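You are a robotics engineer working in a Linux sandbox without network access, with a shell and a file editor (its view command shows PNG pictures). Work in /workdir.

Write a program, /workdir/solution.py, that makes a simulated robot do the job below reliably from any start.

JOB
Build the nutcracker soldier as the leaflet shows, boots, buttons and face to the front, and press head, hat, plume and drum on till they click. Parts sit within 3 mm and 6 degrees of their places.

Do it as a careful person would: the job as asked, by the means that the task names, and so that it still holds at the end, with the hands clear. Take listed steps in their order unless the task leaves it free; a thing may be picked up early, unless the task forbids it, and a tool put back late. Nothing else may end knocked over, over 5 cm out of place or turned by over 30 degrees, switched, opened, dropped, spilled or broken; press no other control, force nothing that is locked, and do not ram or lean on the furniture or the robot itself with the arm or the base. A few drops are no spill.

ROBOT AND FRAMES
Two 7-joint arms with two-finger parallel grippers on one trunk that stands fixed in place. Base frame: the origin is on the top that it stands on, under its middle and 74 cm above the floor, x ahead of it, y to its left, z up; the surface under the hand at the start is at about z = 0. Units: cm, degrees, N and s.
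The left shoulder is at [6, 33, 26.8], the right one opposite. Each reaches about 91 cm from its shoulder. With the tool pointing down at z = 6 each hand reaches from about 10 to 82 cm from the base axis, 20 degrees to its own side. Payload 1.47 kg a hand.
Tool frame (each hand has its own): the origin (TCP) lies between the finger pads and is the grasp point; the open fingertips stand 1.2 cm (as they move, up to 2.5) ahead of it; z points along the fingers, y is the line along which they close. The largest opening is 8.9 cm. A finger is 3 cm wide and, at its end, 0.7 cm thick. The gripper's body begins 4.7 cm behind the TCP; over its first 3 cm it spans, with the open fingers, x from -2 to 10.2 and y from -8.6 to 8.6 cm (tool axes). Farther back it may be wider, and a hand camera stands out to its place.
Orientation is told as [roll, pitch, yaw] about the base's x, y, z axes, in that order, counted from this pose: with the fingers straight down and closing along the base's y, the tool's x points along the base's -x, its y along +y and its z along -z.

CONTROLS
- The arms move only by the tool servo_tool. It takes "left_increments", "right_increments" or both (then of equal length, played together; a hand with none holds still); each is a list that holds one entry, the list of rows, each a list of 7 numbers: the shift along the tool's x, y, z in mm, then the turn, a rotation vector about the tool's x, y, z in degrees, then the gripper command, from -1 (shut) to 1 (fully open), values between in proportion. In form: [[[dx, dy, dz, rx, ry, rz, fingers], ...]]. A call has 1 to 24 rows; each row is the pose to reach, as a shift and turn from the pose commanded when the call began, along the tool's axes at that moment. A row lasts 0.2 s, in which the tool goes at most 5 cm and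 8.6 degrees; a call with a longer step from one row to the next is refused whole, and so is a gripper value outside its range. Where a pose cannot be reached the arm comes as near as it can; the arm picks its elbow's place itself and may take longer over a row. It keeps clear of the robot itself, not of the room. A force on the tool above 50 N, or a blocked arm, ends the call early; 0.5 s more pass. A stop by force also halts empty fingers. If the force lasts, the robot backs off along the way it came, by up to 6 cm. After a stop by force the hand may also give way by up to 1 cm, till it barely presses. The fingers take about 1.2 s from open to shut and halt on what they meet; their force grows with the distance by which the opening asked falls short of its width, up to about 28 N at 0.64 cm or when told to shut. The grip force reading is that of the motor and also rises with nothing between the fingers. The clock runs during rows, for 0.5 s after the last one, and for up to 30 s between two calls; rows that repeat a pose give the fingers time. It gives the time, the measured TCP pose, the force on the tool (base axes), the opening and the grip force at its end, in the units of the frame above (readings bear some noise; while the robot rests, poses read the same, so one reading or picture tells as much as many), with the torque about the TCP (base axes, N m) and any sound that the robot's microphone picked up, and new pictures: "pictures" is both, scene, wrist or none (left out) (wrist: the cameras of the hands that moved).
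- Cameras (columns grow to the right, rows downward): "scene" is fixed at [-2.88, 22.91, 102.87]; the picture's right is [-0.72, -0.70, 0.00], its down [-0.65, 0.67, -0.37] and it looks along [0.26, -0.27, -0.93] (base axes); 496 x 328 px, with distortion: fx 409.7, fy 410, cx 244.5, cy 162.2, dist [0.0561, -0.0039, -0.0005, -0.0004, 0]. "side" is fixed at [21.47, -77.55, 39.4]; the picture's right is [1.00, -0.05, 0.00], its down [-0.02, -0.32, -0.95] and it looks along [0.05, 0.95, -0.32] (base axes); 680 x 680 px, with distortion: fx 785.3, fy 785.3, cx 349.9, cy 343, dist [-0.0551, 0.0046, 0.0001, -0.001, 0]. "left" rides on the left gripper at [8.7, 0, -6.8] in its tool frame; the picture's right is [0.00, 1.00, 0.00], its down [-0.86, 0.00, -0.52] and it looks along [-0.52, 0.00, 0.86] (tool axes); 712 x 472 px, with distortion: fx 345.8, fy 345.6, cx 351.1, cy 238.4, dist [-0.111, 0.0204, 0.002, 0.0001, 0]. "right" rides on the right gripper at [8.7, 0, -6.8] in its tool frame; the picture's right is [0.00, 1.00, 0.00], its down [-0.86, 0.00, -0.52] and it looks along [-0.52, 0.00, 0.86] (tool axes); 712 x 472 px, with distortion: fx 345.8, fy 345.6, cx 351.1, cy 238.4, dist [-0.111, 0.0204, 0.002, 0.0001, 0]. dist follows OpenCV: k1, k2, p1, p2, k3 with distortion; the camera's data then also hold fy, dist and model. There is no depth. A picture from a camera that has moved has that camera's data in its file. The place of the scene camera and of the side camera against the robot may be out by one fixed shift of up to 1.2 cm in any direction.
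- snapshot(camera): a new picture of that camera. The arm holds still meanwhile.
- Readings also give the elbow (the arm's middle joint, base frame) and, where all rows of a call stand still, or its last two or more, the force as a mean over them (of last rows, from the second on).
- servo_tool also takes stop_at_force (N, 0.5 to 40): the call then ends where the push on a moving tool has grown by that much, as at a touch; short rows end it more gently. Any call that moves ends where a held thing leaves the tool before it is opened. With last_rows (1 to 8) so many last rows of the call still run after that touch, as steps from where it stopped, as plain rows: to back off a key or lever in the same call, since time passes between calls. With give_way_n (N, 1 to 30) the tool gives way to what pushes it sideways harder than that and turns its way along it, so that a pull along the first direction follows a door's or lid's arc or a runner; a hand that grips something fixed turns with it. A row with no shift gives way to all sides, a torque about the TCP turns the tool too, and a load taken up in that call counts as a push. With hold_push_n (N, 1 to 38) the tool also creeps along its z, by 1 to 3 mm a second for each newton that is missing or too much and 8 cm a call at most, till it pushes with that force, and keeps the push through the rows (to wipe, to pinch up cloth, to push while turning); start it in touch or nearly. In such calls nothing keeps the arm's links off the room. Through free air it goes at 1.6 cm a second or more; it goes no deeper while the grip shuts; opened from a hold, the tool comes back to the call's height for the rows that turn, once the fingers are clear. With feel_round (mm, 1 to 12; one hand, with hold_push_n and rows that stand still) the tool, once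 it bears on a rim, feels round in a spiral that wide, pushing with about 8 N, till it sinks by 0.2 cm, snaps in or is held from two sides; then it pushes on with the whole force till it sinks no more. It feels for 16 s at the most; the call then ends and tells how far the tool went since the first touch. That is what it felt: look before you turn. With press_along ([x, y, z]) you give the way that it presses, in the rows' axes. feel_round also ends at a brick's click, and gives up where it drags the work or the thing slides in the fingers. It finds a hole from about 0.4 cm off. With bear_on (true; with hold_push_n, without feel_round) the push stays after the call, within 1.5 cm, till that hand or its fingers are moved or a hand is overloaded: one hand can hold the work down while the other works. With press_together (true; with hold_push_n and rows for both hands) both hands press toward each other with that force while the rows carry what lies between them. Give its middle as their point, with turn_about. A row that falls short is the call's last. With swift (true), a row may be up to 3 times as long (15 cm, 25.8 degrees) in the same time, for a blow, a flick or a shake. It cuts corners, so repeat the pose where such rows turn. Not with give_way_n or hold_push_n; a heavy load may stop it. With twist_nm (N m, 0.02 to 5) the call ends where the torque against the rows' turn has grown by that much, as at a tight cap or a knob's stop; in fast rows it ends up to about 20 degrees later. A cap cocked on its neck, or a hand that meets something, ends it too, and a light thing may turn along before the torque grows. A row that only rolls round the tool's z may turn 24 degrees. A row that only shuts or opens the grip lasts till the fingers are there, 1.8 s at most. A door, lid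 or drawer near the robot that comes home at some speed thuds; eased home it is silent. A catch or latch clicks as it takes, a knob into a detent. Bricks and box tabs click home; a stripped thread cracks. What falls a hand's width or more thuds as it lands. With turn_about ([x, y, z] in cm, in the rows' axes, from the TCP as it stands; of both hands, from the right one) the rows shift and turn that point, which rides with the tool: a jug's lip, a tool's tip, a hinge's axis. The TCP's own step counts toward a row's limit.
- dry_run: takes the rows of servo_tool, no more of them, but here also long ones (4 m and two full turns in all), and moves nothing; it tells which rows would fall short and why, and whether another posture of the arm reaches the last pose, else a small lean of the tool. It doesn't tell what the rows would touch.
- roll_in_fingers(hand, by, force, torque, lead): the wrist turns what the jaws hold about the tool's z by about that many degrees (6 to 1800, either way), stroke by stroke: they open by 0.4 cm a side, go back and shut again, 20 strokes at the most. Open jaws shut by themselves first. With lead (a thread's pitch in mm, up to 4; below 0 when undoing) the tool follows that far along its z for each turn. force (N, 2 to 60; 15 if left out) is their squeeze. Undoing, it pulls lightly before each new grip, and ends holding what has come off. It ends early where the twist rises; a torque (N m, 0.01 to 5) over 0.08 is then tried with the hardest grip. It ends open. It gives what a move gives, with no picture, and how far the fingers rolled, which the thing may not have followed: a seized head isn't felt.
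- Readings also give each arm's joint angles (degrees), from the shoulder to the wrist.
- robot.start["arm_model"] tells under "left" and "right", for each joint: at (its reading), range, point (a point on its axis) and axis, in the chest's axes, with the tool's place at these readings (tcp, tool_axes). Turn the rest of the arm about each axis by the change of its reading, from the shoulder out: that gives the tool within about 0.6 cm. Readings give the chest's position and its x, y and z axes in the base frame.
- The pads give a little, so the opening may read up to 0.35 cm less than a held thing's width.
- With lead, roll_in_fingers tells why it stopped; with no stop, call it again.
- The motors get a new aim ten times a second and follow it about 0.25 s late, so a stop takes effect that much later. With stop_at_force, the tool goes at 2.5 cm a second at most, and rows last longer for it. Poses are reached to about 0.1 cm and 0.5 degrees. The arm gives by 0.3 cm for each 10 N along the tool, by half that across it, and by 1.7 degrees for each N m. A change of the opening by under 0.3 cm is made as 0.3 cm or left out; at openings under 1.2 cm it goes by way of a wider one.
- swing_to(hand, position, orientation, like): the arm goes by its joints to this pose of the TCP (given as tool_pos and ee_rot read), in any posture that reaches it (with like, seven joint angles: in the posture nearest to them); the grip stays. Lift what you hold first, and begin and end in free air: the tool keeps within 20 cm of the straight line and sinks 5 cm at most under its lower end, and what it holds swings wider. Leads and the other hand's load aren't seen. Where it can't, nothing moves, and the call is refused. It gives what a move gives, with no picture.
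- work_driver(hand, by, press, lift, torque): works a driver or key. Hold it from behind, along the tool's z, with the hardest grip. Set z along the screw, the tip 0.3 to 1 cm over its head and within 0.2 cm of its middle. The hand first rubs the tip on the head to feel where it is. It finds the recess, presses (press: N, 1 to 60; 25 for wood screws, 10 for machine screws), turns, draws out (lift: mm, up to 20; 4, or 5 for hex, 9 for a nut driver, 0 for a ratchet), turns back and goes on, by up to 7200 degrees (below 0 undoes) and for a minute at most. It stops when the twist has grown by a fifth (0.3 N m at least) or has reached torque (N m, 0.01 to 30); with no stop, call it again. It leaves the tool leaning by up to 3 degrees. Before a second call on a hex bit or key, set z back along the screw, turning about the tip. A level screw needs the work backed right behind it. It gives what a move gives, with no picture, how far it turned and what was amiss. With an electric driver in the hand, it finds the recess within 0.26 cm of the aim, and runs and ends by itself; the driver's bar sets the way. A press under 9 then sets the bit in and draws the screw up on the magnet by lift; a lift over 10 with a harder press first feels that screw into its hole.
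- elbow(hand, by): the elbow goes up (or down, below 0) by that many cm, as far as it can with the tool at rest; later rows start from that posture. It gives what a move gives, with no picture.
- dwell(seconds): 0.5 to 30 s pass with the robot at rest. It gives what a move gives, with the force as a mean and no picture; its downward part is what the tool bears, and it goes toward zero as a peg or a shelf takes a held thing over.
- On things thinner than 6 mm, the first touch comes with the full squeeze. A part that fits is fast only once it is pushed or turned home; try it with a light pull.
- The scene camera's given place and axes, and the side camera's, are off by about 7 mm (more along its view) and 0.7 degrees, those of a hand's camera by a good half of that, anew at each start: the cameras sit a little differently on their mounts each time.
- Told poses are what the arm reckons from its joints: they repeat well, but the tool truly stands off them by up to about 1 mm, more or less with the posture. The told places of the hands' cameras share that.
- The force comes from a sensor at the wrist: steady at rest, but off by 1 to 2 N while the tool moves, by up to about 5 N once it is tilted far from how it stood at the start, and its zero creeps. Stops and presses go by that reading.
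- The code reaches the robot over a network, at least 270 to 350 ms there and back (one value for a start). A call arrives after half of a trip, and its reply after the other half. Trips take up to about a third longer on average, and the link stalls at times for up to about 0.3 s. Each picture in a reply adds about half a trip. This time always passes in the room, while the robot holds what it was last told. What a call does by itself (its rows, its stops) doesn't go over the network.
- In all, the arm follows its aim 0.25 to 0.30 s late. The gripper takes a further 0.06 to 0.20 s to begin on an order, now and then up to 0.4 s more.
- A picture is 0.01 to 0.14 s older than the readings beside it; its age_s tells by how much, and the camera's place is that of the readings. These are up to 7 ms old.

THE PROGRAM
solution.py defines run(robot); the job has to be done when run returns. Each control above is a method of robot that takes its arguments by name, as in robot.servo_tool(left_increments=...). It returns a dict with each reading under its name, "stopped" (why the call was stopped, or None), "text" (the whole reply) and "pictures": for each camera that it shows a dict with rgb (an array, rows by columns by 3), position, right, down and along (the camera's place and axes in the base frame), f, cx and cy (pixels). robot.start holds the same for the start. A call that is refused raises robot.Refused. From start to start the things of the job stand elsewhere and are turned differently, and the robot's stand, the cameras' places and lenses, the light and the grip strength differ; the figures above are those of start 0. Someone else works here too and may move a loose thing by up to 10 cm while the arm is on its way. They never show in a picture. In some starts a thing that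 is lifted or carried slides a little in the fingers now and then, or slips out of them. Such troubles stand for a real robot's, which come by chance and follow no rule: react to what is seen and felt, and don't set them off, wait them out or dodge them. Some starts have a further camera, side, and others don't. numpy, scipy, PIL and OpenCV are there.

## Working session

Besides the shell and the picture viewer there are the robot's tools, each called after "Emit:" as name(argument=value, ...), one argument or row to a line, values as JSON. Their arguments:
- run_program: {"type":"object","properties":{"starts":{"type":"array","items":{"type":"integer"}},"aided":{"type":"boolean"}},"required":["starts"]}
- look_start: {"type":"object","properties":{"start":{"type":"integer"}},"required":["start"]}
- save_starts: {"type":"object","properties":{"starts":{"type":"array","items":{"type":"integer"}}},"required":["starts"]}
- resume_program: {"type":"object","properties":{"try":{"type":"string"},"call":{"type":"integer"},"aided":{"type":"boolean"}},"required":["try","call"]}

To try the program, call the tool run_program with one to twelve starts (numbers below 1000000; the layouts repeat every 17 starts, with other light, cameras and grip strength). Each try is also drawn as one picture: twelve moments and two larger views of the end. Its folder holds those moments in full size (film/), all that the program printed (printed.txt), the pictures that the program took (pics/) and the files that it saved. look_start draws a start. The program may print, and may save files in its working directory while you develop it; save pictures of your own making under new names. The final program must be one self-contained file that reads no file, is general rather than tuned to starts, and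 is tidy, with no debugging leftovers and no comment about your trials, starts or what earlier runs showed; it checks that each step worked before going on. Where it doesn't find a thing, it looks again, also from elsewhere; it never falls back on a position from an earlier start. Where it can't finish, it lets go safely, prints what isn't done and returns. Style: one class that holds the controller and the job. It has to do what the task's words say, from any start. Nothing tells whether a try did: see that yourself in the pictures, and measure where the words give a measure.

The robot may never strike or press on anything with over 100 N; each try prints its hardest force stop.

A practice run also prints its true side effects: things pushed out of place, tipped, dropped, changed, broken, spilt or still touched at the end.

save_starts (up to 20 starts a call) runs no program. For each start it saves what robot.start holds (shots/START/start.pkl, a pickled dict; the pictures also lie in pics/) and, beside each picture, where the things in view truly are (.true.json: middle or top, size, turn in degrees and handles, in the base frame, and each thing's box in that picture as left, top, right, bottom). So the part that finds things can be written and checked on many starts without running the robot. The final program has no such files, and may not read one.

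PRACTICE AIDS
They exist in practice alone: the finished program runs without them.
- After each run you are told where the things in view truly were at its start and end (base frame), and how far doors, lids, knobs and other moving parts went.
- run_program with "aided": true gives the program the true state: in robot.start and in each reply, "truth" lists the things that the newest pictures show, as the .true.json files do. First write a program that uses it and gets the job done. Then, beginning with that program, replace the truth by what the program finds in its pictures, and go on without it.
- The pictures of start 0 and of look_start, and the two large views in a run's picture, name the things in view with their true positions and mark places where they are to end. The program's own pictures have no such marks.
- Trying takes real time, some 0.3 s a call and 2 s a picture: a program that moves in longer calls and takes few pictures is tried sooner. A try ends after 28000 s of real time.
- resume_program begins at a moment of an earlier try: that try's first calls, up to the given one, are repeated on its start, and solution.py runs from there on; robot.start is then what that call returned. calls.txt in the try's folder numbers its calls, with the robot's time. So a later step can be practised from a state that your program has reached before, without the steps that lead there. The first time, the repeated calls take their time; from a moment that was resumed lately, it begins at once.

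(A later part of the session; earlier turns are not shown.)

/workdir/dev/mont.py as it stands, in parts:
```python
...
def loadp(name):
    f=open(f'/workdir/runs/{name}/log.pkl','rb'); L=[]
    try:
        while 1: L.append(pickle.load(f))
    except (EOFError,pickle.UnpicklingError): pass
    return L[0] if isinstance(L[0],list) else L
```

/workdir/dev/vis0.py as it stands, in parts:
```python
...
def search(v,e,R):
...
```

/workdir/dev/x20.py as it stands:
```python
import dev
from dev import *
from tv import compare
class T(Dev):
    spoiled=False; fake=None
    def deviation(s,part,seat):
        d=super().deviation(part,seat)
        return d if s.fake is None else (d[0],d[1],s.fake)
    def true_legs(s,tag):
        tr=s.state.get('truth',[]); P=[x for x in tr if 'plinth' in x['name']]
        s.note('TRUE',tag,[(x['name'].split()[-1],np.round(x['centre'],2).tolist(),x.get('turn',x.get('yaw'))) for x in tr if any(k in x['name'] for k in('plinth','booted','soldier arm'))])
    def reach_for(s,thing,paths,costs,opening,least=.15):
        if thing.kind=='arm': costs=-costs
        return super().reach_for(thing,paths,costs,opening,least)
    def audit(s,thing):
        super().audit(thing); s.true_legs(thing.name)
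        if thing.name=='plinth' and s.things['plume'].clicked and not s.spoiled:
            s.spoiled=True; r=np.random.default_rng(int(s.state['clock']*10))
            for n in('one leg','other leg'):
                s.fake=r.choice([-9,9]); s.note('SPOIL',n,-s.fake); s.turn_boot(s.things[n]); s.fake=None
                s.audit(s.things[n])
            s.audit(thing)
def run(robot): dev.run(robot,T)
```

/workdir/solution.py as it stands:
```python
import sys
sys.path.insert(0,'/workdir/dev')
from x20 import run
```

```bash
cd /workdir; cp dev/final_037.py solution.py; cat > dev/q74.py <<'E'
import sys,re,glob,ast
for d in sorted(glob.glob('/workdir/runs/%s_*'%sys.argv[1])):
    print('==',d[-8:]); on=False
    for l in open(d+'/notes.txt'):
        if 'SPOIL' in l: on=True
        if not on: continue
        if 'TRUE' in l:
            T=ast.literal_eval(l[l.index('['):]); P=[t for t in T if t[0]=='plinth']
            if P and ('leg' in l.split('[')[0] or 'plinth' in l.split('[')[0]):
                import numpy as np
                a=np.radians(P[0][2]); legs=sorted([t for t in T if t[0]=='leg'],key=lambda t:-(t[1][0]*np.cos(a)+t[1][1]*np.sin(a)))
                print('   true',[(t[2]-P[0][2]+180)%360-180 for t in legs],P[0][1][:2],end=' ')
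                print()
        elif re.search('SPOIL| boot |drawn|audit .* leg|reach .*leg',l) and not ('audit' in l and float(l.split()[-1])<.3): print('  ',l.strip()[:130])
E
python dev/q74.py 042 | head -230
```

```text
== tart1038
   339 1053 next SPOIL one leg -9
   339 1053 next reach one leg 32 left 0.1 55
   343 1066 next boot 9.0 [ 0.04 -0.14 -0.31  0.06  0.13 -0.1 ] [ 1.3 -0.4  2.6]
   344 1070 next drawn [-0.48 -0.17 -0.25 -0.16  7.09  5.76] [-0.3 -0.8  3.8]
   347 1079 next audit one leg 0.78 [ 0.04 -0.01 -0.1 ] t 0.6 s -3.1 0.52
   true [-1.0, 0.0] [38.8, -1.9] 
   347 1079 next SPOIL other leg -9
   347 1079 next reach other leg 20 left 0.1 15
   351 1090 next boot 9.0 [-0.01 -0.   -0.26  0.05  0.03  0.09] [ 0.6 -0.2  0.6]
   352 1094 next drawn [-0.68  0.02 -0.4   0.15  6.55  5.55] [ 0.7 -0.2  1.3]
   355 1103 next audit other leg 0.79 [ 0.01 -0.03  0.06] t 0.3 s -5.1 0.85
   true [-4.0, 0.0] [38.8, -1.9] 
   357 1110 next audit other leg 0.83 [-0.01 -0.05  0.1 ] t 0.8 s -5.1 0.86
   true [-4.0, 0.0] [38.8, -1.9] 
   357 1110 other leg reach other leg 24 left 0.2 11
   361 1123 other leg boot -5.1 [ 0.11 -0.17 -0.18  0.02  0.14  0.03] [ 1.6 -0.7  3.1]
   362 1126 other leg drawn [ 0.35 -0.08 -0.15  0.26 -4.01 -3.43] [0.7 0.5 2.4]
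   365 1135 other leg audit other leg 0.77 [ 0.01 -0.01  0.05] t 0.4 s -5.5 0.92
   true [-3.0, -1.0] [38.9, -1.9] 
   365 1135 other leg reach other leg 22 left 0.2 11
   369 1148 other leg boot -5.5 [-0.02 -0.05 -0.31 -0.05 -0.15 -0.01] [ 1.3 -0.1  1.3]
   370 1150 other leg drawn [ 0.37 -0.12 -0.25 -0.13 -4.32 -3.61] [0.9 0.1 1.3]
   373 1160 other leg audit other leg 0.83 [ 0.03 -0.04  0.14] t 0.9 s -7.5 1.26
   true [-3.0, -1.0] [38.9, -1.9] 
   373 1160 other leg reach other leg 22 left 0.2 11
   377 1173 other leg boot -7.5 [ 0.05 -0.11 -0.28  0.12  0.02 -0.21] [0.9 0.2 2.7]
   378 1176 other leg drawn [ 0.57 -0.08 -0.15 -0.01 -5.93 -4.94] [0.8 0.  0.1]
   381 1186 other leg audit other leg 0.82 [ 0.02 -0.06  0.14] t 0.8 s -3.7 0.63
   true [-3.0, -1.0] [38.9, -1.9] 
   396 1228 next audit one leg 0.74 [ 0.03  0.   -0.11] t 0.3 s 2.4 0.40
   396 1228 next audit other leg 0.75 [ 0.02 -0.02  0.09] t 0.7 s -4.0 0.67
   true [-3.0, -1.0] [38.9, -1.9] 
   431 1318 next audit one leg 0.77 [ 0.03  0.01 -0.09] t 0.4 s -1.2 0.30
   431 1318 next audit other leg 0.80 [ 0.02 -0.01 -0.01] t 0.6 s -3.0 0.51
   true [-2.0, 0.0] [38.9, -1.9] 
== tart1039
   248 731 next SPOIL one leg 9
   248 731 next reach one leg 13 right 0.6 43
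   252 747 next boot -9.0 [-0.03 -0.06 -0.32  0.13  0.08 -0.03] [-0.1 -0.3  3.1]
   253 750 next drawn [ 0.6   0.09 -0.38  0.05 -6.59 -5.78] [-0.4  0.4  0.3]
   true [-1.0, 2.0] [29.5, 4.9] 
   257 763 next SPOIL other leg 9
   257 763 next reach other leg 24 right 0.3 49
   263 777 next boot -9.0 [-0.01 -0.05 -0.2   0.01 -0.02  0.21] [-0.4  0.3  1.4]
   264 781 next drawn [ 0.62  0.01 -0.29  0.11 -7.07 -5.85] [-1.   0.3  0.5]
   true [-1.0, 5.0] [29.6, 4.9] 
   true [-1.0, 5.0] [29.6, 4.9] 
== tart1045
   307 960 next SPOIL one leg -9
   307 960 next reach one leg 14 left -0.3 19
   311 972 next boot 9.0 [-0.02 -0.07 -0.18  0.12 -0.15 -0.08] [-2.5  1.4  2.4]
   312 976 next drawn [-0.64  0.04 -0.32  0.03  6.88  5.71] [-2.6  1.2  1. ]
   true [0.0, 0.0] [34.8, 0.6] 
   315 986 next SPOIL other leg -9
   315 986 next reach other leg 32 left -0.3 55
   319 997 next boot 9.0 [ 0.03 -0.04 -0.23  0.21 -0.01 -0.09] [-2.5  1.2  2.1]
   320 1000 next drawn [-0.58 -0.12 -0.16  0.01  6.73  5.58] [-2.3  1.   1.4]
   true [0.0, 0.0] [34.8, 0.6] 
   true [0.0, 0.0] [34.8, 0.6] 
   true [0.0, 0.0] [34.8, 0.6] 
   true [0.0, 0.0] [34.7, 0.7] 
== tart1046
   372 1117 next SPOIL one leg 9
   372 1117 next reach one leg 8 left -0.1 24
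   376 1131 next boot -9.0 [-0.02  0.12 -0.21 -0.18 -0.02 -0.06] [-0.2 -0.2  2.7]
   377 1134 next drawn [-0.63  0.12 -0.14  0.13  7.6  -4.85] [-1.2 -1.6  3.5]
   true [1.0, 0.0] [37.2, 6.9] 
   380 1142 next SPOIL other leg -9
   380 1142 next reach other leg 36 left -0.3 61
   384 1154 next boot 9.0 [ 0.02 -0.09 -0.21  0.27  0.07 -0.15] [-0.7  0.   3.6]
   385 1157 next drawn [-0.53 -0.14 -0.17  0.09  7.85  4.95] [ 1.4 -1.4  3.2]
   388 1166 next audit other leg 0.85 [0.   0.01 0.02] t 0.4 s -2.2 0.37
   true [1.0, -2.0] [37.2, 6.9] 
   true [1.0, -2.0] [37.2, 6.9] 
   460 1370 next audit other leg 0.80 [-0.01  0.02  0.  ] t 0.3 s -2.3 0.39
   true [2.0, -2.0] [37.2, 6.8] 
   true [2.0, -2.0] [37.2, 6.8] 
   488 1445 next audit other leg 0.90 [-0.01  0.03 -0.05] t 0.1 s -1.8 0.30
   true [2.0, -2.0] [37.2, 6.8] 
== tart1048
   314 964 next SPOIL one leg 9
   314 964 next reach one leg 5 left -0.4 18
   318 978 next boot -9.0 [-0.02  0.04 -0.2  -0.26 -0.09  0.02] [ 0.2  0.  -0.1]
   319 981 next drawn [-0.55  0.19 -0.05 -0.17  6.96 -5.89] [-0.1 -0.2  0.7]
   true [0.0, 0.0] [37.9, 7.6] 
   322 989 next SPOIL other leg -9
   322 989 next reach other leg 30 left -0.4 54
   326 1001 next boot 9.0 [-0.03  0.04 -0.16  0.04  0.02  0.05] [-0.2  0.6  0.9]
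   327 1005 next drawn [ 0.65  0.13 -0.1   0.05 -6.85  5.71] [ 0.2  0.2 -0.5]
   330 1014 next audit other leg 0.87 [-0.01 -0.04  0.1 ] t 1.3 s 2.0 0.53
   true [0.0, -1.0] [37.8, 7.7] 
   true [0.0, -1.0] [37.8, 7.7] 
   true [0.0, 0.0] [37.8, 7.7] 
   394 1191 next audit other leg 0.75 [-0.01 -0.02  0.05] t 1.0 s 1.0 0.30
   true [0.0, 0.0] [37.8, 7.7] 
== tart1049
   311 991 next SPOIL one leg -9
   311 991 next reach one leg 17 right 0.4 13
   318 1013 next boot 9.0 [ 0.02 -0.01 -0.22 -0.04 -0.18 -0.15] [-1.6 -1.1  0.1]
   319 1017 next drawn [-0.63  0.03 -0.31  0.27  6.67  5.85] [-1.8  0.2  0.2]
   322 1025 next audit one leg 0.99 [0.   0.03 0.01] t 0.3 s -5.8 0.97
   true [-5.0, 0.0] [38.2, -1.1] 
   322 1025 next SPOIL other leg 9
   322 1025 next reach other leg 36 right 0.4 55
   328 1040 next boot -9.0 [ 0.01 -0.03 -0.22  0.16  0.1   0.1 ] [-2.  -0.6  0.8]
   329 1044 next drawn [ 0.62  0.03 -0.31  0.17 -6.73 -5.76] [-1.5 -1.3  0.6]
   true [-5.0, 1.0] [38.2, -1.1] 
   336 1067 next audit one leg 0.85 [-0.    0.05 -0.02] t 0.4 s -5.3 0.88
   true [-5.0, 1.0] [38.2, -1.1] 
   336 1067 one leg reach one leg 19 right 0.4 11
   340 1081 one leg boot -5.3 [ 0.04 -0.06 -0.24  0.18 -0.12 -0.19] [-1.6 -0.9  0.2]
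   341 1083 one leg drawn [ 0.39 -0.08 -0.23  0.08 -3.9  -3.32] [-2.1 -0.9 -0.3]
   344 1092 one leg audit one leg 1.00 [0.   0.03 0.01] t 0.3 s -5.2 0.87
   true [-4.0, 1.0] [38.2, -1.0] 
   344 1092 one leg reach one leg 19 right 0.4 11
   350 1108 one leg boot -5.2 [ 0.01 -0.06 -0.21  0.05 -0.19  0.06] [-1.9 -0.7  0.1]
   351 1111 one leg drawn [ 0.41 -0.08 -0.16  0.04 -4.1  -3.2 ] [-2.  -0.9 -0.3]
   354 1120 one leg audit one leg 0.94 [ 0.    0.04 -0.01] t 0.1 s -5.1 0.85
   true [-3.0, 1.0] [38.2, -1.0] 
   354 1120 one leg reach one leg 19 right 0.4 11
   360 1137 one leg boot -5.1 [ 0.01 -0.09 -0.21 -0.02 -0.02 -0.04] [-1.7 -0.5  0.1]
   361 1139 one leg drawn [ 0.36 -0.08 -0.19 -0.02 -3.79 -3.33] [-1.7 -0.8  0.3]
   364 1148 one leg audit one leg 0.95 [-0.    0.04 -0.03] t 0.2 s -3.7 0.61
   true [-2.0, 1.0] [38.2, -1.0] 
   397 1241 next audit one leg 0.85 [ 0.01  0.04 -0.04] t 0.2 s -2.3 0.38
   true [-2.0, 1.0] [38.2, -1.0] 
   447 1369 next audit one leg 0.82 [ 0.01  0.01 -0.  ] t 0.5 s -2.2 0.37
   true [-2.0, 1.0] [38.1, -0.9] 
== tart1050
   228 684 next SPOIL one leg -9
   228 684 next reach one leg 2 left -0.4 1
   232 697 next boot 9.0 [-0.03 -0.02 -0.24  0.06  0.16  0.25] [ 0.9 -0.3  1.7]
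   233 701 next drawn [-0.67 -0.1  -0.18 -0.04  6.81  5.71] [ 0.8 -0.9 -0.3]
   true [-1.0, 0.0] [18.5, 8.8] 
   236 711 next SPOIL other leg -9
   236 711 next reach other leg 10 left -0.4 5
   240 722 next boot 9.0 [-0.02 -0.02 -0.25  0.16 -0.03  0.22] [ 0.7 -0.7  1.2]
   241 726 next drawn [-0.67  0.04 -0.36  0.18  6.95  6.07] [ 0.8 -1.1  0.2]
   246 740 next audit other leg 0.97 [0.01 0.01 0.01] t 0.1 s -2.0 0.33
   true [-2.0, 0.0] [18.5, 8.9] 
   true [-2.0, 0.0] [18.5, 8.9] 
   true [-2.0, 0.0] [18.5, 8.9] 
   true [-1.0, 1.0] [18.5, 8.8] 
== tart1051
   262 802 next SPOIL one leg -9
   262 802 next reach one leg 32 left 0.5 55
   266 815 next boot 9.0 [-0.01 -0.06 -0.21  0.13  0.15  0.09] [-0.9 -0.6  1.7]
   267 819 next drawn [-0.65 -0.13 -0.15 -0.08  6.82  5.68] [ 0.  -0.6  0.3]
   true [1.0, -1.0] [35.3, 14.5] 
   270 828 next SPOIL other leg -9
   270 828 next reach other leg 14 left 0.4 19
   274 840 next boot 9.0 [-0.03 -0.01 -0.24  0.24  0.01  0.23] [-1.4 -0.5  2. ]
   275 843 next drawn [-0.68  0.04 -0.29  0.14  6.76  5.87] [ 0.2 -0.5  0.2]
   278 853 next audit other leg 0.92 [-0.    0.02  0.01] t 0.4 s -4.7 0.78
   true [-1.0, 0.0] [35.3, 14.5] 
   280 859 next audit other leg 0.77 [-0.01  0.02  0.02] t 0.8 s -4.1 0.70
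   true [-1.0, 0.0] [35.3, 14.5] 
   290 890 next audit other leg 0.86 [-0.03  0.02  0.03] t 0.8 s -5.1 0.87
   true [-1.0, 0.0] [35.3, 14.5] 
   290 890 other leg reach other leg 22 left 0.2 22
   294 905 other leg boot -5.1 [ 0.03  0.03 -0.24 -0.25  0.21  0.  ] [-0.9 -0.3  2.8]
   295 908 other leg drawn [-0.32  0.08 -0.25  0.06  3.46 -3.67] [ 0.  -1.   0.6]
   298 916 other leg audit other leg 0.94 [-0.01  0.04  0.02] t 0.6 s -4.0 0.67
   true [-1.0, 0.0] [35.3, 14.5] 
   300 923 next audit one leg 0.81 [-0.02  0.05 -0.06] t 0.4 s 1.3 0.31
   300 923 next audit other leg 0.80 [-0.    0.04 -0.07] t 0.2 s -4.2 0.70
   true [-1.0, 0.0] [35.3, 14.5] 
   310 951 next audit other leg 0.77 [ 0.   -0.    0.06] t 0.9 s -5.2 0.88
   true [-1.0, 0.0] [35.3, 14.5] 
   310 951 other leg reach other leg 20 left 0.2 22
   314 965 other leg boot -5.2 [ 0.04  0.05 -0.22  0.13 -0.01 -0.08] [-1.3 -0.8  3.1]
   315 968 other leg drawn [-0.27  0.09 -0.2  -0.16  3.54 -3.61] [ 0.4 -1.9  2.5]
   318 976 other leg audit other leg 0.95 [0.01 0.03 0.02] t 0.5 s -5.0 0.84
   true [-1.0, 0.0] [35.3, 14.5] 
   318 976 other leg reach other leg 18 left 0.4 11
   322 989 other leg boot -5.0 [ 0.06 -0.01 -0.22  0.19 -0.08 -0.01] [-1.  -1.2  1.5]
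   323 992 other leg drawn [ 0.42 -0.07 -0.15 -0.21 -3.79 -3.22] [-0.4 -0.5  0.3]
   326 1001 other leg audit other leg 0.93 [ 0.    0.07 -0.04] t 0.1 s -4.0 0.67
   true [-1.0, 0.0] [35.3, 14.5] 
   328 1008 next audit other leg 0.78 [0.01 0.02 0.01] t 0.8 s -4.2 0.71
   true [-1.0, 0.0] [35.3, 14.5] 
   366 1108 next audit other leg 0.83 [ 0.    0.03 -0.01] t 0.4 s -3.9 0.65
   true [-2.0, -1.0] [35.3, 14.5] 
== tart1053
   272 798 next SPOIL one leg 9
   272 798 next reach one leg 28 left 0.8 25
   276 813 next boot -9.0 [-0.01 -0.04 -0.27  0.04 -0.12 -0.09] [-0.2  0.4  0.4]
   277 816 next drawn [ 0.65  0.   -0.33  0.04 -6.78 -5.69] [-0.2  0.4  0.1]
   283 835 next audit one leg 0.86 [-0.01  0.05 -0.07] t 0.9 s 1.4 0.44
   true [1.0, 1.0] [20.2, -2.8] 
   283 835 next SPOIL other leg 9
   283 835 next reach other leg 10 right -0.2 20
   287 848 next boot -9.0 [ 0.05  0.04 -0.3   0.03  0.04  0.21] [0.5 1.1 2.3]
   288 852 next drawn [-0.61  0.1  -0.25 -0.16  7.03 -5.78] [0.6 1.1 1. ]
   291 860 next audit other leg 0.89 [ 0.   -0.03  0.06] t 0.4 s 3.5 0.58
   true [4.0, 1.0] [20.2, -2.8] 
   293 867 next audit one leg 0.78 [ 0.   -0.03  0.11] t 1.0 s 1.4 0.48
   293 867 next audit other leg 0.70 [-0.01 -0.04  0.12] t 1.0 s 4.9 0.83
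   true [4.0, 1.0] [20.2, -2.8] 
   293 867 other leg reach other leg 14 right -0.2 31
   297 880 other leg boot 4.9 [-0.02 -0.02 -0.18 -0.16  0.17  0.05] [0.6 1.3 2.2]
   298 883 other leg drawn [-0.37  0.03 -0.24 -0.14  3.75  3.1 ] [0.7 1.5 1.2]
   301 892 other leg audit other leg 0.89 [-0.01 -0.07  0.12] t 0.9 s 3.1 0.56
   true [3.0, 1.0] [20.2, -2.8] 
   331 978 next audit one leg 0.72 [-0.01 -0.01  0.02] t 0.4 s 2.5 0.42
   331 978 next audit other leg 0.77 [ 0.   -0.01  0.05] t 0.8 s 3.1 0.54
   true [3.0, 1.0] [20.2, -2.8] 
   370 1076 next audit other leg 0.77 [ 0.01 -0.02  0.05] t 0.5 s 2.3 0.39
   true [2.0, 0.0] [20.3, -2.9] 
== tart1065
   335 1035 next SPOIL one leg -9
   335 1035 next reach one leg 6 left -0.4 14
   339 1049 next boot 9.0 [-0.03  0.03 -0.23 -0.13  0.14  0.01] [-1.9 -0.4  1.9]
   340 1053 next drawn [ 0.67 -0.03 -0.39 -0.23 -6.77  5.94] [-0.9 -0.1  1.5]
   343 1061 next audit one leg 0.95 [0.   0.02 0.  ] t 0.2 s -2.6 0.43
   true [-2.0, 0.0] [37.9, 7.6] 
   343 1061 next SPOIL other leg 9
   343 1061 next reach other leg 34 left -0.4 55
   347 1072 next boot -9.0 [-0.01 -0.06 -0.2  -0.07  0.11 -0.04] [-1.1  0.3  2.3]
   348 1076 next drawn [ 0.59  0.06 -0.34  0.14 -6.84 -5.76] [-0.8 -0.5  0.7]
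   351 1086 next audit other leg 0.91 [ 0.02  0.06 -0.08] t 0.6 s 2.7 0.46
   true [-2.0, 2.0] [37.9, 7.6] 
   353 1093 next audit one leg 0.79 [-0.   -0.    0.04] t 0.6 s -2.1 0.36
   353 1093 next audit other leg 0.78 [0.02 0.01 0.03] t 0.4 s 2.3 0.38
   true [-2.0, 2.0] [37.9, 7.6] 
   398 1207 next audit one leg 0.77 [-0.02  0.01  0.01] t 0.5 s -2.4 0.41
   398 1207 next audit other leg 0.73 [ 0.02  0.02 -0.04] t 0.1 s 2.4 0.41
   true [-2.0, 2.0] [37.9, 7.7] 
```

```bash
cd /workdir; grep -n " drum" runs/042_start1039/notes.txt | cut -c1-170 | head -50
```

```text
207:340 909 drum plan 1.6 right plinth 1.4 [  0.11   0.11   3.54 151.23  62.64 -40.52]
208:342 912 drum REFUSED swing_to it found no way there; nothing moved {'position': array([23. , 61.9, 61.8]), 'orientation': array([  2.4,  -4.5, -29.7]), 'like': array(
209:344 914 drum REFUSED swing_to it found no way there; nothing moved {'position': array([23. , 61.9, 61.8]), 'orientation': array([  2.4,  -4.5, -29.7]), 'like': array(
210:346 917 drum REFUSED swing_to it found no way there; nothing moved {'position': array([23. , 61.9, 61.8]), 'orientation': array([  2.4,  -4.5, -29.7]), 'like': array(
211:350 924 drum plan 1.6 right plinth 1.4 [  0.04   0.14   3.54 125.61  96.39 -33.66]
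212:352 926 drum REFUSED swing_to it found no way there; nothing moved {'position': array([23. , 61.9, 61.8]), 'orientation': array([  1.8,  -4.7, -22.8]), 'like': array(
213:354 929 drum REFUSED swing_to it found no way there; nothing moved {'position': array([23. , 61.9, 61.8]), 'orientation': array([  1.8,  -4.7, -22.8]), 'like': array(
214:356 932 drum REFUSED swing_to it found no way there; nothing moved {'position': array([23. , 61.9, 61.8]), 'orientation': array([  1.8,  -4.7, -22.8]), 'like': array(
215:360 938 drum plan 1.6 right plinth 1.5 [   0.11   -0.11    3.54 -151.23   62.64   40.52]
216:362 941 drum REFUSED swing_to it found no way there; nothing moved {'position': array([23. , 61.9, 61.8]), 'orientation': array([  1.1,  -4.9, -14.6]), 'like': array(
217:364 943 drum REFUSED swing_to it found no way there; nothing moved {'position': array([23. , 61.9, 61.8]), 'orientation': array([  1.1,  -4.9, -14.6]), 'like': array(
218:366 945 drum REFUSED swing_to it found no way there; nothing moved {'position': array([23. , 61.9, 61.8]), 'orientation': array([  1.1,  -4.9, -14.6]), 'like': array(
219:370 950 drum plan 1.6 right plinth 1.5 [ -0.04   0.14   3.54  93.91 122.39 -25.16]
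220:372 952 drum REFUSED swing_to it found no way there; nothing moved {'position': array([23. , 61.9, 61.8]), 'orientation': array([  1. ,  -5. , -13.2]), 'like': array(
221:374 954 drum REFUSED swing_to it found no way there; nothing moved {'position': array([23. , 61.9, 61.8]), 'orientation': array([  1. ,  -5. , -13.2]), 'like': array(
222:376 956 drum REFUSED swing_to it found no way there; nothing moved {'position': array([23. , 61.9, 61.8]), 'orientation': array([  1. ,  -5. , -13.2]), 'like': array(
223:380 961 drum plan 1.6 right plinth 1.7 [ -0.11   0.11   3.54  57.99 140.   -15.54]
224:382 963 drum REFUSED swing_to it found no way there; nothing moved {'position': array([23. , 61.9, 61.8]), 'orientation': array([  1. ,  -5. , -13.2]), 'like': array(
225:384 965 drum REFUSED swing_to it found no way there; nothing moved {'position': array([23. , 61.9, 61.8]), 'orientation': array([  1. ,  -5. , -13.2]), 'like': array(
226:386 967 drum REFUSED swing_to it found no way there; nothing moved {'position': array([23. , 61.9, 61.8]), 'orientation': array([  1. ,  -5. , -13.2]), 'like': array(
227:390 972 drum plan 1.6 right plinth 3.4 [ -0.14   0.04   3.54  19.6  148.89  -5.25]
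228:392 975 drum REFUSED swing_to it found no way there; nothing moved {'position': array([23. , 61.9, 61.8]), 'orientation': array([  1. ,  -5. , -13.2]), 'like': array(
229:394 976 drum REFUSED swing_to it found no way there; nothing moved {'position': array([23. , 61.9, 61.8]), 'orientation': array([  1. ,  -5. , -13.2]), 'like': array(
230:396 978 drum REFUSED swing_to it found no way there; nothing moved {'position': array([23. , 61.9, 61.8]), 'orientation': array([  1. ,  -5. , -13.2]), 'like': array(
231:400 983 drum plan 1.6 right plinth 3.5 [   0.84   -0.84    3.1   -46.7  -112.74  -26.96]
232:402 986 drum REFUSED swing_to it found no way there; nothing moved {'position': array([23. , 61.9, 61.8]), 'orientation': array([  1. ,  -5. , -13.2]), 'like': array(
233:404 988 drum REFUSED swing_to it found no way there; nothing moved {'position': array([23. , 61.9, 61.8]), 'orientation': array([  1. ,  -5. , -13.2]), 'like': array(
234:406 990 drum REFUSED swing_to it found no way there; nothing moved {'position': array([23. , 61.9, 61.8]), 'orientation': array([  1. ,  -5. , -13.2]), 'like': array(
235:410 994 drum plan 1.6 left plinth 3.7 [ -0.11  -0.11   3.54 -57.99 140.    15.54]
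236:414 1001 drum plan 1.6 right plinth 3.7 [  0.31   1.15   3.1   76.53 -99.74  44.19]
237:416 1005 drum REFUSED swing_to it found no way there; nothing moved {'position': array([23. , 61.9, 61.8]), 'orientation': array([  1. ,  -5. , -13.2]), 'like': array
238:418 1006 drum REFUSED swing_to it found no way there; nothing moved {'position': array([23. , 61.9, 61.8]), 'orientation': array([  1. ,  -5. , -13.2]), 'like': array
239:420 1008 drum REFUSED swing_to it found no way there; nothing moved {'position': array([23. , 61.9, 61.8]), 'orientation': array([  1. ,  -5. , -13.2]), 'like': array
240:424 1013 drum plan 1.6 left plinth 3.7 [  0.11   0.11   3.54 151.23  62.64 -40.52]
241:429 1020 drum REFUSED swing_to it found no way there; nothing moved {'position': array([ 42. , -17.2,  32.6]), 'orientation': array([   0.,  -30., -135.]), 'like': ar
242:431 1024 drum REFUSED swing_to it found no way there; nothing moved {'position': array([ 42. , -17.2,  32.6]), 'orientation': array([   0.,  -30., -135.]), 'like': ar
243:433 1028 drum REFUSED swing_to it found no way there; nothing moved {'position': array([ 42. , -17.2,  32.6]), 'orientation': array([   0.,  -30., -135.]), 'like': ar
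244:435 1034 drum inspect 0.04 0.0 []
245:436 1035 drum take failed 5.21
246:436 1035 drum plan 1.6 left plinth 3.7 [ -0.14  -0.04   3.54 -19.6  148.89   5.25]
247:440 1042 drum plan 1.6 left plinth 3.8 [ -0.14   0.04   3.54  19.6  148.89  -5.25]
248:444 1048 drum plan 1.6 right plinth 4.0 [ -0.14  -0.04   3.54 -19.6  148.89   5.25]
249:447 1054 drum REFUSED swing_to it found no way there; nothing moved {'position': array([23. , 61.9, 61.8]), 'orientation': array([  3.4,  -3.7, -44.8]), 'like': array
250:449 1057 drum REFUSED swing_to it found no way there; nothing moved {'position': array([23. , 61.9, 61.8]), 'orientation': array([  3.4,  -3.7, -44.8]), 'like': array
251:451 1061 drum STOP stopped (left hand): the arm was blocked (arm near the other arm); the
252:454 1065 drum plan 1.6 right plinth 4.4 [ -0.11  -0.11   3.54 -57.99 140.    15.54]
253:456 1068 drum REFUSED swing_to it found no way there; nothing moved {'position': array([23. , 61.9, 61.8]), 'orientation': array([  3.1,  -4. , -39.5]), 'like': array
254:457 1069 drum STOP stopped in row 1 (left hand): the arm was blocked (arm near the other 
255:458 1070 drum STOP stopped (left hand): the arm was blocked (arm near the other arm); the
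256:462 1074 drum STOP stopped (left hand): the arm was blocked (arm near the other arm); the
```

```bash
cd /workdir/dev; export OMP_NUM_THREADS=1 OPENBLAS_NUM_THREADS=1; sed -n 345,415p p2_motion.py; grep -n "^PARKED" p0*.py; sed -n 195,209p ../runs/042_start1039/notes.txt | cut -c1-330; cat > q75.py <<'E'
from rp import *
L=loadp(sys.argv[1])
for t,r in L[1:]:
    if int(sys.argv[2])<=r['n']<=int(sys.argv[3]):
        c,a=r['args']; h='left' if 'left_increments' in a or a.get('hand')=='left' else 'right'
        print(r['n'],c[:5],h[0],'L',r['left_tool_pos'],r['left_joint angles'],'R',r['right_tool_pos'],np.round(r['right_joint angles']),r['stopped'] or '')
E
python q75.py 042_start1039 326 362
```

```text
        return min(self.room(tools, self.carried_balls(hand), avoid=avoid, enough=3.0).min(),
                   (room - arm.radius[arm.link > 1]).min(), tools[:, 2, 3].min() - 20)

    def swing_over(self, hand, posture, avoid):
        """Changes posture at travelling height; if need be in a higher or wider arc, or by the way it came."""
        here = self.joints(hand)
        detours = [[]] + [[(here + posture) / 2 - [out, back, 0, up, 0, 0, 0]]
                          for out, back, up in ((0, 0, 20), (0, 15, 20), (25, 0, 25), (35, 15, 35), (0, 20, 50))]
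        detours, rooms = detours + [self.way_back[hand]], []
        for detour in detours:
            rooms.append(self.swing_room(hand, [here, *detour, posture], avoid))
            if rooms[-1] > 2:
                break
        if max(rooms) <= 0:
            return False
        detour = detours[np.argmax(rooms)]
        self.way_back[hand] = [*detour[::-1], here]
        return all(self.swing(hand, each) for each in [*detour, posture])

    def parked(self, hand):
        return np.abs(self.joints(hand) - PARKED)[:6].max() < 20

    def park(self, hand):
        """Takes an arm out of the other one's way; tells whether it is."""
        if not self.parked(hand):
            avoid = self.robot_balls(OTHER[hand])
            self.climb(hand, avoid)
            self.swing_over(hand, np.append(PARKED[:6], self.joints(hand)[6].clip(-160, 160)), avoid)
        return self.parked(hand)

    def travel(self, hand, plan, pictures="none"):
        """Brings the hand to the start of a planned path."""
        avoid = self.robot_balls(OTHER[hand])
        route = self.straight_route(hand, plan.path, plan.entry, avoid)
        if route is None:
            self.climb(hand, avoid)
            if not self.swing_over(hand, plan.posture, avoid):
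                return False
            route = [plan.path[0]]
        self.move(hand, route, pictures=pictures)
        return self.arrived(hand, plan.path[0])

    def cheapest(self, hand, paths, costs, balls, avoid, batch=24):
        """The best of these paths (n, k, 4, 4) that the arm can follow, or None."""
        best = None
        order = np.argsort(costs)
        order = order[np.isfinite(costs[order])]
        for first in range(0, min(len(order), 12 * batch), batch):
            some = order[first:first + batch]
            if best and costs[some[0]] + 0.5 > best.cost:
                break
            strain, entry, posture = self.assess(hand, paths[some], balls, avoid)
            k = np.argmin(strain + costs[some])
            if strain[k] + costs[some[k]] < (best.cost if best else np.inf):
                best = Record(hand=hand, index=some[k], path=paths[some[k]], entry=entry[k],
                              posture=posture[k], cost=strain[k] + costs[some[k]])
        return best

    def viewpoints(self, hand, target, headings, slopes, distances, raised=8.0):
        """Tool poses from which the camera sees the target, a little above the fingers."""
        grid = np.stack(np.meshgrid(headings, slopes, distances, indexing="ij"), -1).reshape(-1, 3)
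        poses = []
        for heading, slope, distance in grid:
            level = turn(Z, heading) @ frame(Y, Z, X, np.zeros(3))
            poses.append(shift(*target) @ level @ turn(X, slope) @ shift(z=-distance)
                         @ turn(X, -raised) @ inverse(self.mount[hand]))
        return np.array(poses), grid

p0_head.py:27:PARKED = np.array([80.0, -6.0, -135.0, 38.0, 0.0, 135.0, 0.0])  # joints: high up on the arm's own side
321 874 staff line True [ 0.04  0.05  1.8  -0.   -0.31  0.07] [ 0.02  0.03  0.02  0.08 -0.1   0.02]
322 877 staff STOP touch
322 877 staff in [-0.66 -0.01 -1.1  -0.11  0.14  0.04] 1.28
323 882 staff stirred 0.02
324 883 staff home 0.01
329 891 staff REFUSED swing_to it found no way there; nothing moved {'position': array([23. , 61.9, 61.8]), 'orientation': array([  3.4,  -3.7, -44.5]), 'like': array([  80. ,   -6. , -135. ,   38. ,    0. ,  135. ,   80.4])}
331 894 staff REFUSED swing_to it found no way there; nothing moved {'position': array([23. , 61.9, 61.8]), 'orientation': array([  3.4,  -3.7, -44.5]), 'like': array([  80. ,   -6. , -135. ,   38. ,    0. ,  135. ,   80.4])}
333 897 staff REFUSED swing_to it found no way there; nothing moved {'position': array([23. , 61.9, 61.8]), 'orientation': array([  3.4,  -3.7, -44.5]), 'like': array([  80. ,   -6. , -135. ,   38. ,    0. ,  135. ,   80.4])}
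335 900 staff REFUSED swing_to it found no way there; nothing moved {'position': array([23. , 61.9, 61.8]), 'orientation': array([  2.9,  -4.1, -37.6]), 'like': array([  80. ,   -6. , -135. ,   38. ,    0. ,  135. ,   87.2])}
337 903 staff REFUSED swing_to it found no way there; nothing moved {'position': array([23. , 61.9, 61.8]), 'orientation': array([  2.9,  -4.1, -37.6]), 'like': array([  80. ,   -6. , -135. ,   38. ,    0. ,  135. ,   87.2])}
339 906 staff REFUSED swing_to it found no way there; nothing moved {'position': array([23. , 61.9, 61.8]), 'orientation': array([  2.9,  -4.1, -37.6]), 'like': array([  80. ,   -6. , -135. ,   38. ,    0. ,  135. ,   87.2])}
340 909 staff TRUE staff [('plinth', [29.6, 4.9, 1.6], -149.0), ('leg', [30.7, 5.3, 5.3], -144.0), ('leg', [28.6, 4.0, 5.3], -150.0), ('arm', [27.7, 2.7, 11.6], -148.0), ('arm', [32.3, 5.7, 11.6], 32.0)]
340 909 drum plan 1.6 right plinth 1.4 [  0.11   0.11   3.54 151.23  62.64 -40.52]
342 912 drum REFUSED swing_to it found no way there; nothing moved {'position': array([23. , 61.9, 61.8]), 'orientation': array([  2.4,  -4.5, -29.7]), 'like': array([  80. ,   -6. , -135. ,   38. ,    0. ,  135. ,   95.1])}
344 914 drum REFUSED swing_to it found no way there; nothing moved {'position': array([23. , 61.9, 61.8]), 'orientation': array([  2.4,  -4.5, -29.7]), 'like': array([  80. ,   -6. , -135. ,   38. ,    0. ,  135. ,   95.1])}
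326 servo l L [34.57, 9.9, 11.44] [70.5, -6.5, -45.7, 145.0, 33.3, 49.5, 57.2] R [26.45, 11.21, 8.1] [  78.   39.    6.   93.  -39.   87. -123.] 
327 servo l L [36.31, 12.43, 16.37] [65.1, -13.1, -45.1, 140.7, 23.3, 58.0, 63.6] R [26.45, 11.22, 8.1] [  78.   39.    6.   93.  -39.   87. -123.] 
328 servo l L [36.34, 12.42, 32.69] [61.7, -23.7, -37.5, 122.7, 15.4, 80.8, 80.4] R [26.45, 11.22, 8.09] [  78.   39.    6.   93.  -39.   87. -123.] 
330 servo l L [46.62, 34.66, 41.38] [56.0, -9.4, -66.3, 92.5, 17.0, 101.8, 73.8] R [26.45, 11.23, 8.1] [  78.   39.    6.   93.  -39.   87. -123.] 
332 servo l L [39.65, 54.02, 51.83] [28.2, 8.9, -81.6, 64.3, 24.8, 122.7, 63.8] R [26.45, 11.22, 8.1] [  78.   39.    6.   93.  -39.   87. -123.] 
334 servo l L [23.02, 61.92, 61.79] [59.1, -11.2, -98.6, 38.6, -11.2, 135.1, 87.2] R [26.45, 11.22, 8.1] [  78.   39.    6.   93.  -39.   87. -123.] 
336 servo l L [23.33, 62.05, 61.4] [61.8, -11.9, -99.9, 38.6, -12.0, 135.5, 90.6] R [26.45, 11.22, 8.1] [  78.   39.    6.   93.  -39.   87. -123.] 
338 servo l L [23.61, 62.11, 61.21] [63.8, -12.2, -100.8, 38.5, -13.0, 135.6, 93.0] R [26.45, 11.21, 8.1] [  78.   39.    6.   93.  -39.   87. -123.] 
340 servo l L [23.13, 61.91, 61.86] [64.9, -12.5, -101.5, 36.2, -13.2, 136.6, 95.1] R [26.45, 11.22, 8.1] [  78.   39.    6.   93.  -39.   87. -123.] 
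341 servo r L [23.12, 61.91, 61.85] [64.9, -12.6, -101.5, 36.2, -13.2, 136.7, 95.1] R [26.45, 11.22, 8.09] [  78.   39.    6.   93.  -39.   87. -123.] 
343 servo l L [23.47, 62.04, 61.46] [70.0, -13.8, -103.5, 34.9, -15.5, 137.7, 99.0] R [26.45, 11.22, 8.1] [  78.   39.    6.   93.  -39.   87. -123.] 
345 servo l L [23.65, 62.02, 61.33] [71.1, -13.9, -104.2, 35.0, -15.7, 137.9, 101.6] R [26.45, 11.22, 8.09] [  78.   39.    6.   93.  -39.   87. -123.] 
347 servo l L [23.08, 61.98, 61.78] [62.7, -11.5, -102.2, 37.4, -11.1, 135.8, 102.0] R [26.45, 11.21, 8.09] [  78.   39.    6.   93.  -39.   87. -123.] 
348 servo r L [23.08, 61.99, 61.79] [62.8, -11.5, -102.2, 37.4, -11.2, 135.8, 102.0] R [26.47, 11.24, 8.4] [  78.   39.    6.   93.  -39.   88. -123.] 
349 servo r L [23.08, 61.99, 61.79] [62.8, -11.5, -102.2, 37.4, -11.2, 135.8, 102.0] R [26.47, 11.23, 8.38] [  78.   39.    6.   93.  -39.   88. -123.] 
350 servo r L [23.08, 61.99, 61.79] [62.8, -11.5, -102.2, 37.4, -11.2, 135.8, 102.0] R [26.47, 11.23, 8.38] [  78.   39.    6.   93.  -39.   88. -123.] 
351 servo r L [23.08, 61.99, 61.79] [62.8, -11.5, -102.2, 37.4, -11.2, 135.8, 102.0] R [26.47, 11.23, 8.38] [  78.   39.    6.   93.  -39.   88. -123.] 
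353 servo l L [23.39, 62.08, 61.54] [64.1, -11.7, -102.9, 37.7, -11.6, 135.6, 104.9] R [26.47, 11.23, 8.38] [  78.   39.    6.   93.  -39.   88. -123.] 
355 servo l L [23.46, 62.13, 61.29] [62.1, -13.0, -97.4, 38.5, -14.0, 135.7, 108.7] R [26.47, 11.23, 8.38] [  78.   39.    6.   93.  -39.   88. -123.] 
357 servo l L [23.06, 61.88, 61.82] [60.8, -12.3, -97.4, 37.8, -13.3, 135.9, 110.2] R [26.47, 11.23, 8.38] [  78.   39.    6.   93.  -39.   88. -123.] 
358 servo r L [23.05, 61.9, 61.82] [60.7, -12.3, -97.4, 37.8, -13.3, 135.8, 110.2] R [26.45, 11.24, 8.48] [  78.   39.    6.   93.  -39.   88. -123.] 
359 servo r L [23.05, 61.9, 61.82] [60.7, -12.3, -97.4, 37.8, -13.3, 135.8, 110.2] R [26.45, 11.24, 8.47] [  78.   39.    6.   93.  -39.   88. -123.] 
360 servo r L [23.05, 61.9, 61.82] [60.7, -12.3, -97.4, 37.8, -13.3, 135.8, 110.2] R [26.45, 11.24, 8.47] [  78.   39.    6.   93.  -39.   88. -123.] 
361 servo r L [23.05, 61.9, 61.82] [60.7, -12.3, -97.4, 37.8, -13.3, 135.8, 110.2] R [26.45, 11.24, 8.47] [  78.   39.    6.   93.  -39.   88. -123.] 
```

View /workdir/runs/042_start1039/film.png

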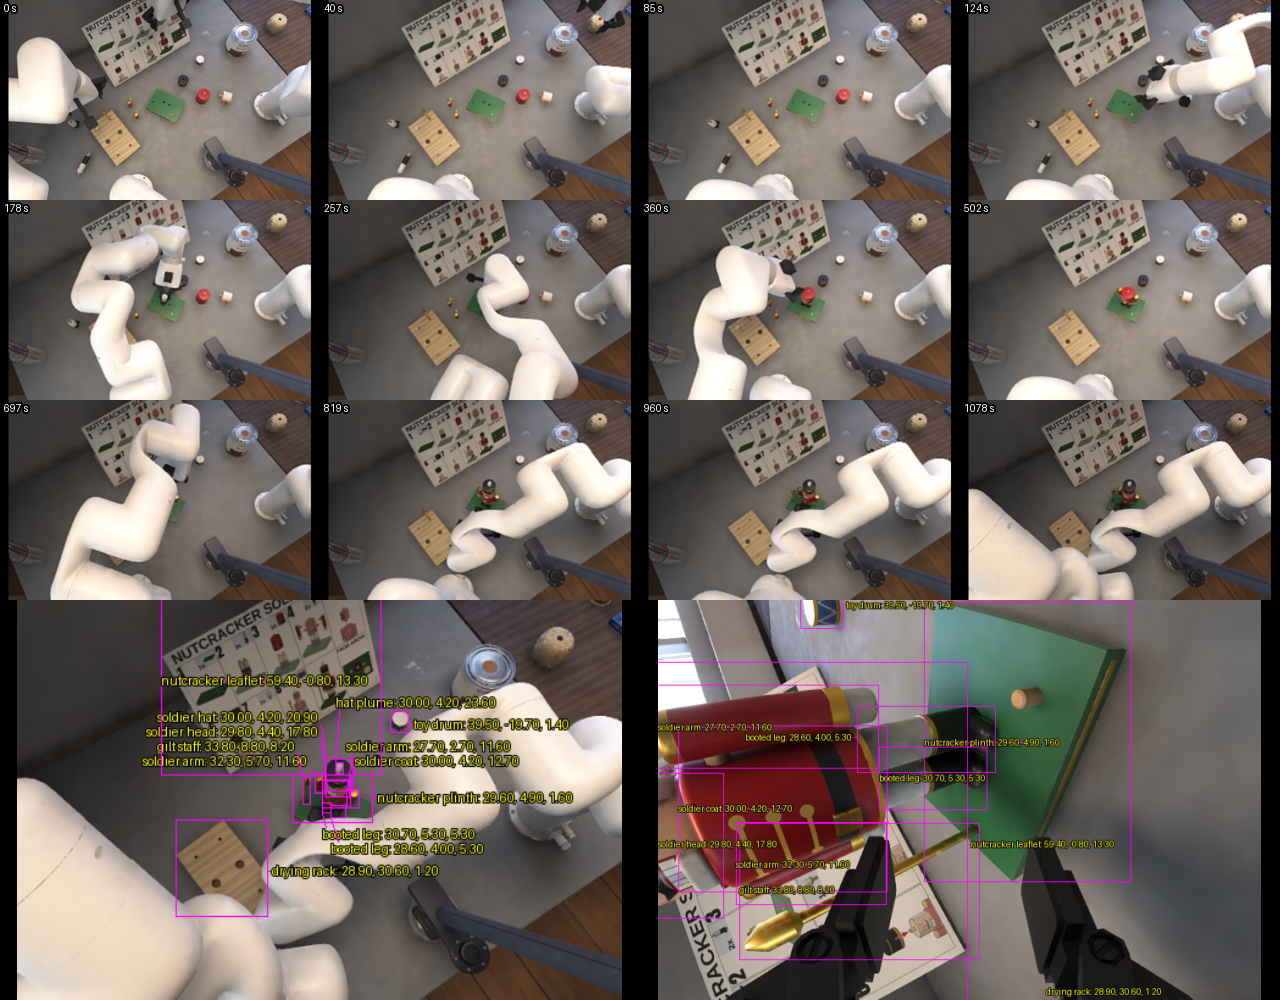

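```bash
cd /workdir/dev; export OMP_NUM_THREADS=1 OPENBLAS_NUM_THREADS=1; python q75.py 042_start1039 252 282 | cut -c1-220 | sed 's/ L .* R / R /'; grep -n "^TRAVEL_FLOOR\|^ARM_MARGIN\|^SELF_MARGIN" p0*.py; sed -n 79,113p p4_job.py; sed -n 415,440p p2_motion.py; sed -n 1,18p p4_job.py
```

```text
252 servo r R [26.03, 6.7, 4.51] [  76.   30.    8.  118.  -52.   71. -121.] stopped in row 8 (right hand): the force on the tool changed by as much a
253 servo r R [25.59, 6.23, 4.44] [  76.   26.    9.  124.  -59.   66. -121.] 
254 servo r R [22.0, 7.65, 7.69] [  78.   23.   12.  122.  -54.   71. -123.] 
255 servo r R [25.42, 13.01, 22.11] [ 77.  27.  -1.  82. -17.  97. -33.] 
256 servo r R [25.36, 13.01, 16.09] [ 76.  30.  -0.  88. -18.  89. -30.] 
257 servo r R [23.32, 5.61, 13.15] [ 75.   4.   5. 133. -39.  56. -55.] 
258 servo r R [23.32, 5.65, 13.16] [ 75.   4.   5. 133. -39.  56. -55.] 
259 servo r R [23.31, 5.55, 32.79] [ 80.  -9.   3. 115. -31.  82. -72.] 
260 swing r R [27.58, 11.73, 31.93] [  78.   33.    5.   64.  -37.  120. -137.] 
261 servo r R [27.58, 11.69, 7.4] [  76.   45.    5.   84.  -34.   93. -120.] 
262 servo r R [29.31, 9.01, 4.78] [  75.   44.    3.   91.  -35.   86. -120.] 
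263 servo r R [29.6, 8.61, 4.42] [  74.   43.    3.   92.  -35.   86. -119.] stopped in row 10 (right hand): the force on the tool changed by as much 
264 servo r R [29.02, 8.36, 4.43] [  75.   39.    4.  100.  -41.   80. -121.] 
265 servo r R [26.46, 11.21, 7.57] [  78.   40.    5.   93.  -39.   87. -122.] 
266 servo r R [26.45, 11.22, 8.11] [  78.   39.    5.   93.  -39.   87. -123.] 
267 servo r R [26.45, 11.22, 8.1] [  78.   39.    5.   93.  -39.   87. -123.] 
268 servo r R [26.45, 11.22, 8.1] [  78.   39.    5.   93.  -39.   87. -123.] 
269 servo r R [26.45, 11.22, 8.1] [  78.   39.    5.   93.  -39.   87. -123.] 
270 servo r R [26.45, 11.22, 8.1] [  78.   39.    5.   93.  -39.   87. -123.] 
271 servo r R [26.45, 11.22, 8.1] [  78.   39.    5.   93.  -39.   87. -123.] 
272 servo r R [26.45, 11.22, 8.1] [  78.   39.    5.   93.  -39.   87. -123.] 
273 servo r R [26.45, 11.21, 8.1] [  78.   39.    5.   93.  -39.   87. -123.] 
274 servo r R [26.45, 11.22, 8.1] [  78.   39.    5.   93.  -39.   87. -123.] 
275 servo r R [26.45, 11.22, 8.1] [  78.   39.    5.   93.  -39.   87. -123.] 
276 servo r R [26.45, 11.22, 8.1] [  78.   39.    5.   93.  -39.   87. -123.] 
277 servo r R [26.45, 11.22, 8.1] [  78.   39.    5.   93.  -39.   87. -123.] 
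278 servo r R [26.45, 11.21, 8.1] [  78.   39.    5.   93.  -39.   87. -123.] 
279 servo r R [26.45, 11.22, 8.1] [  78.   39.    5.   93.  -39.   87. -123.] 
280 servo r R [26.45, 11.22, 8.1] [  78.   39.    5.   93.  -39.   87. -123.] 
281 servo r R [26.45, 11.22, 8.1] [  78.   39.    5.   93.  -39.   87. -123.] 
282 servo r R [26.45, 11.21, 8.1] [  78.   39.    5.   93.  -39.   87. -123.] 
p0_head.py:21:TRAVEL_FLOOR = 30.0  # a hand and its load swing above this height
p0_head.py:24:ARM_MARGIN = 1.5     # room wanted round the links of an arm
p0_head.py:25:SELF_MARGIN = 1.6    # the robot keeps its hands about this far from its stand
    def views_of(self, target, headings, slope=55, distance=26, hands=HANDS):
        """Pictures of a place from these headings, by the loaded hand or else the handier one."""
        views = []
        hands = [hand for hand in HANDS if self.load(hand)] or hands
        for heading in headings:
            plans = []
            for hand in hands:
                poses, grid = self.viewpoints(hand, target, heading + np.arange(-45, 46, 15),
                                              (slope, slope + 15), (distance, distance + 5, distance + 12))
                balls = self.carried_balls(hand)
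                costs = np.abs(grid - [heading, slope, distance]) @ [1 / 30, 1 / 15, 1 / 6] + self.parked(hand)
                costs[self.room(poses, balls, enough=2.0) < 1.5] = np.inf
                plans.append(self.cheapest(hand, poses[:, None], costs, balls, self.parked_balls(OTHER[hand])))
            plan = min(filter(None, plans), key=lambda each: each.cost, default=None)
            if plan and plan.cost < MARGINAL and self.park(OTHER[plan.hand]) and self.travel(plan.hand, plan, "wrist"):
                views.append(self.observe(plan.hand))
        return views

    def all_round(self):
        return self.random.uniform(0, 120) + np.array([0, 120, 240])

    def recover(self):
        """Finds lost things again, near their last places or anywhere on the table; tells if it did."""
        self.empty_hands()
        for places in (2, 3, 5):
            for thing in self.lost_things():
                views = self.views_of(thing.pose[:3, 3] * [1, 1, 0], self.all_round())
                if len(views) > 1:
                    self.look_for(thing, views, 13.0)
            views = self.survey() if self.lost_things() else []
            for thing in self.lost_things():
                decoys = []
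                while thing.lost and len(decoys) < places:
                    decoys.append(self.look_for(thing, views, np.inf, decoys))
        return not self.lost_things()
    # ------------------------------------------------------------------- keeping track

    def picture(self, hand):
        if hand not in self.state.get("pictures", {}):
            self.state = {**self.state, "pictures": self.call("snapshot", camera=hand)["pictures"]}
        return self.view_from(hand, self.state["pictures"][hand])

    def observe(self, hand):
        """Takes in this hand's newest picture, and notes things that have left their places."""
        view = self.picture(hand)
        self.backdrop([view])
        gain = (view.costs[TABLE] - np.take_along_axis(view.costs, view.behind[None], 0)[0]).clip(-3, 3)
        shown = [(view.owner == number) & ~np.isin(view.behind, (WHITE, SKIN)) for number in range(len(THINGS))]
        for thing, cells in zip(self.things.values(), shown):
            if not (thing.hand or thing.seat or thing.name in REGIONS) and cells.sum() > 250:
                thing.lost |= gain[cells].mean(dtype=float) < -0.5 and self.has_moved(thing, view)
        return view
```

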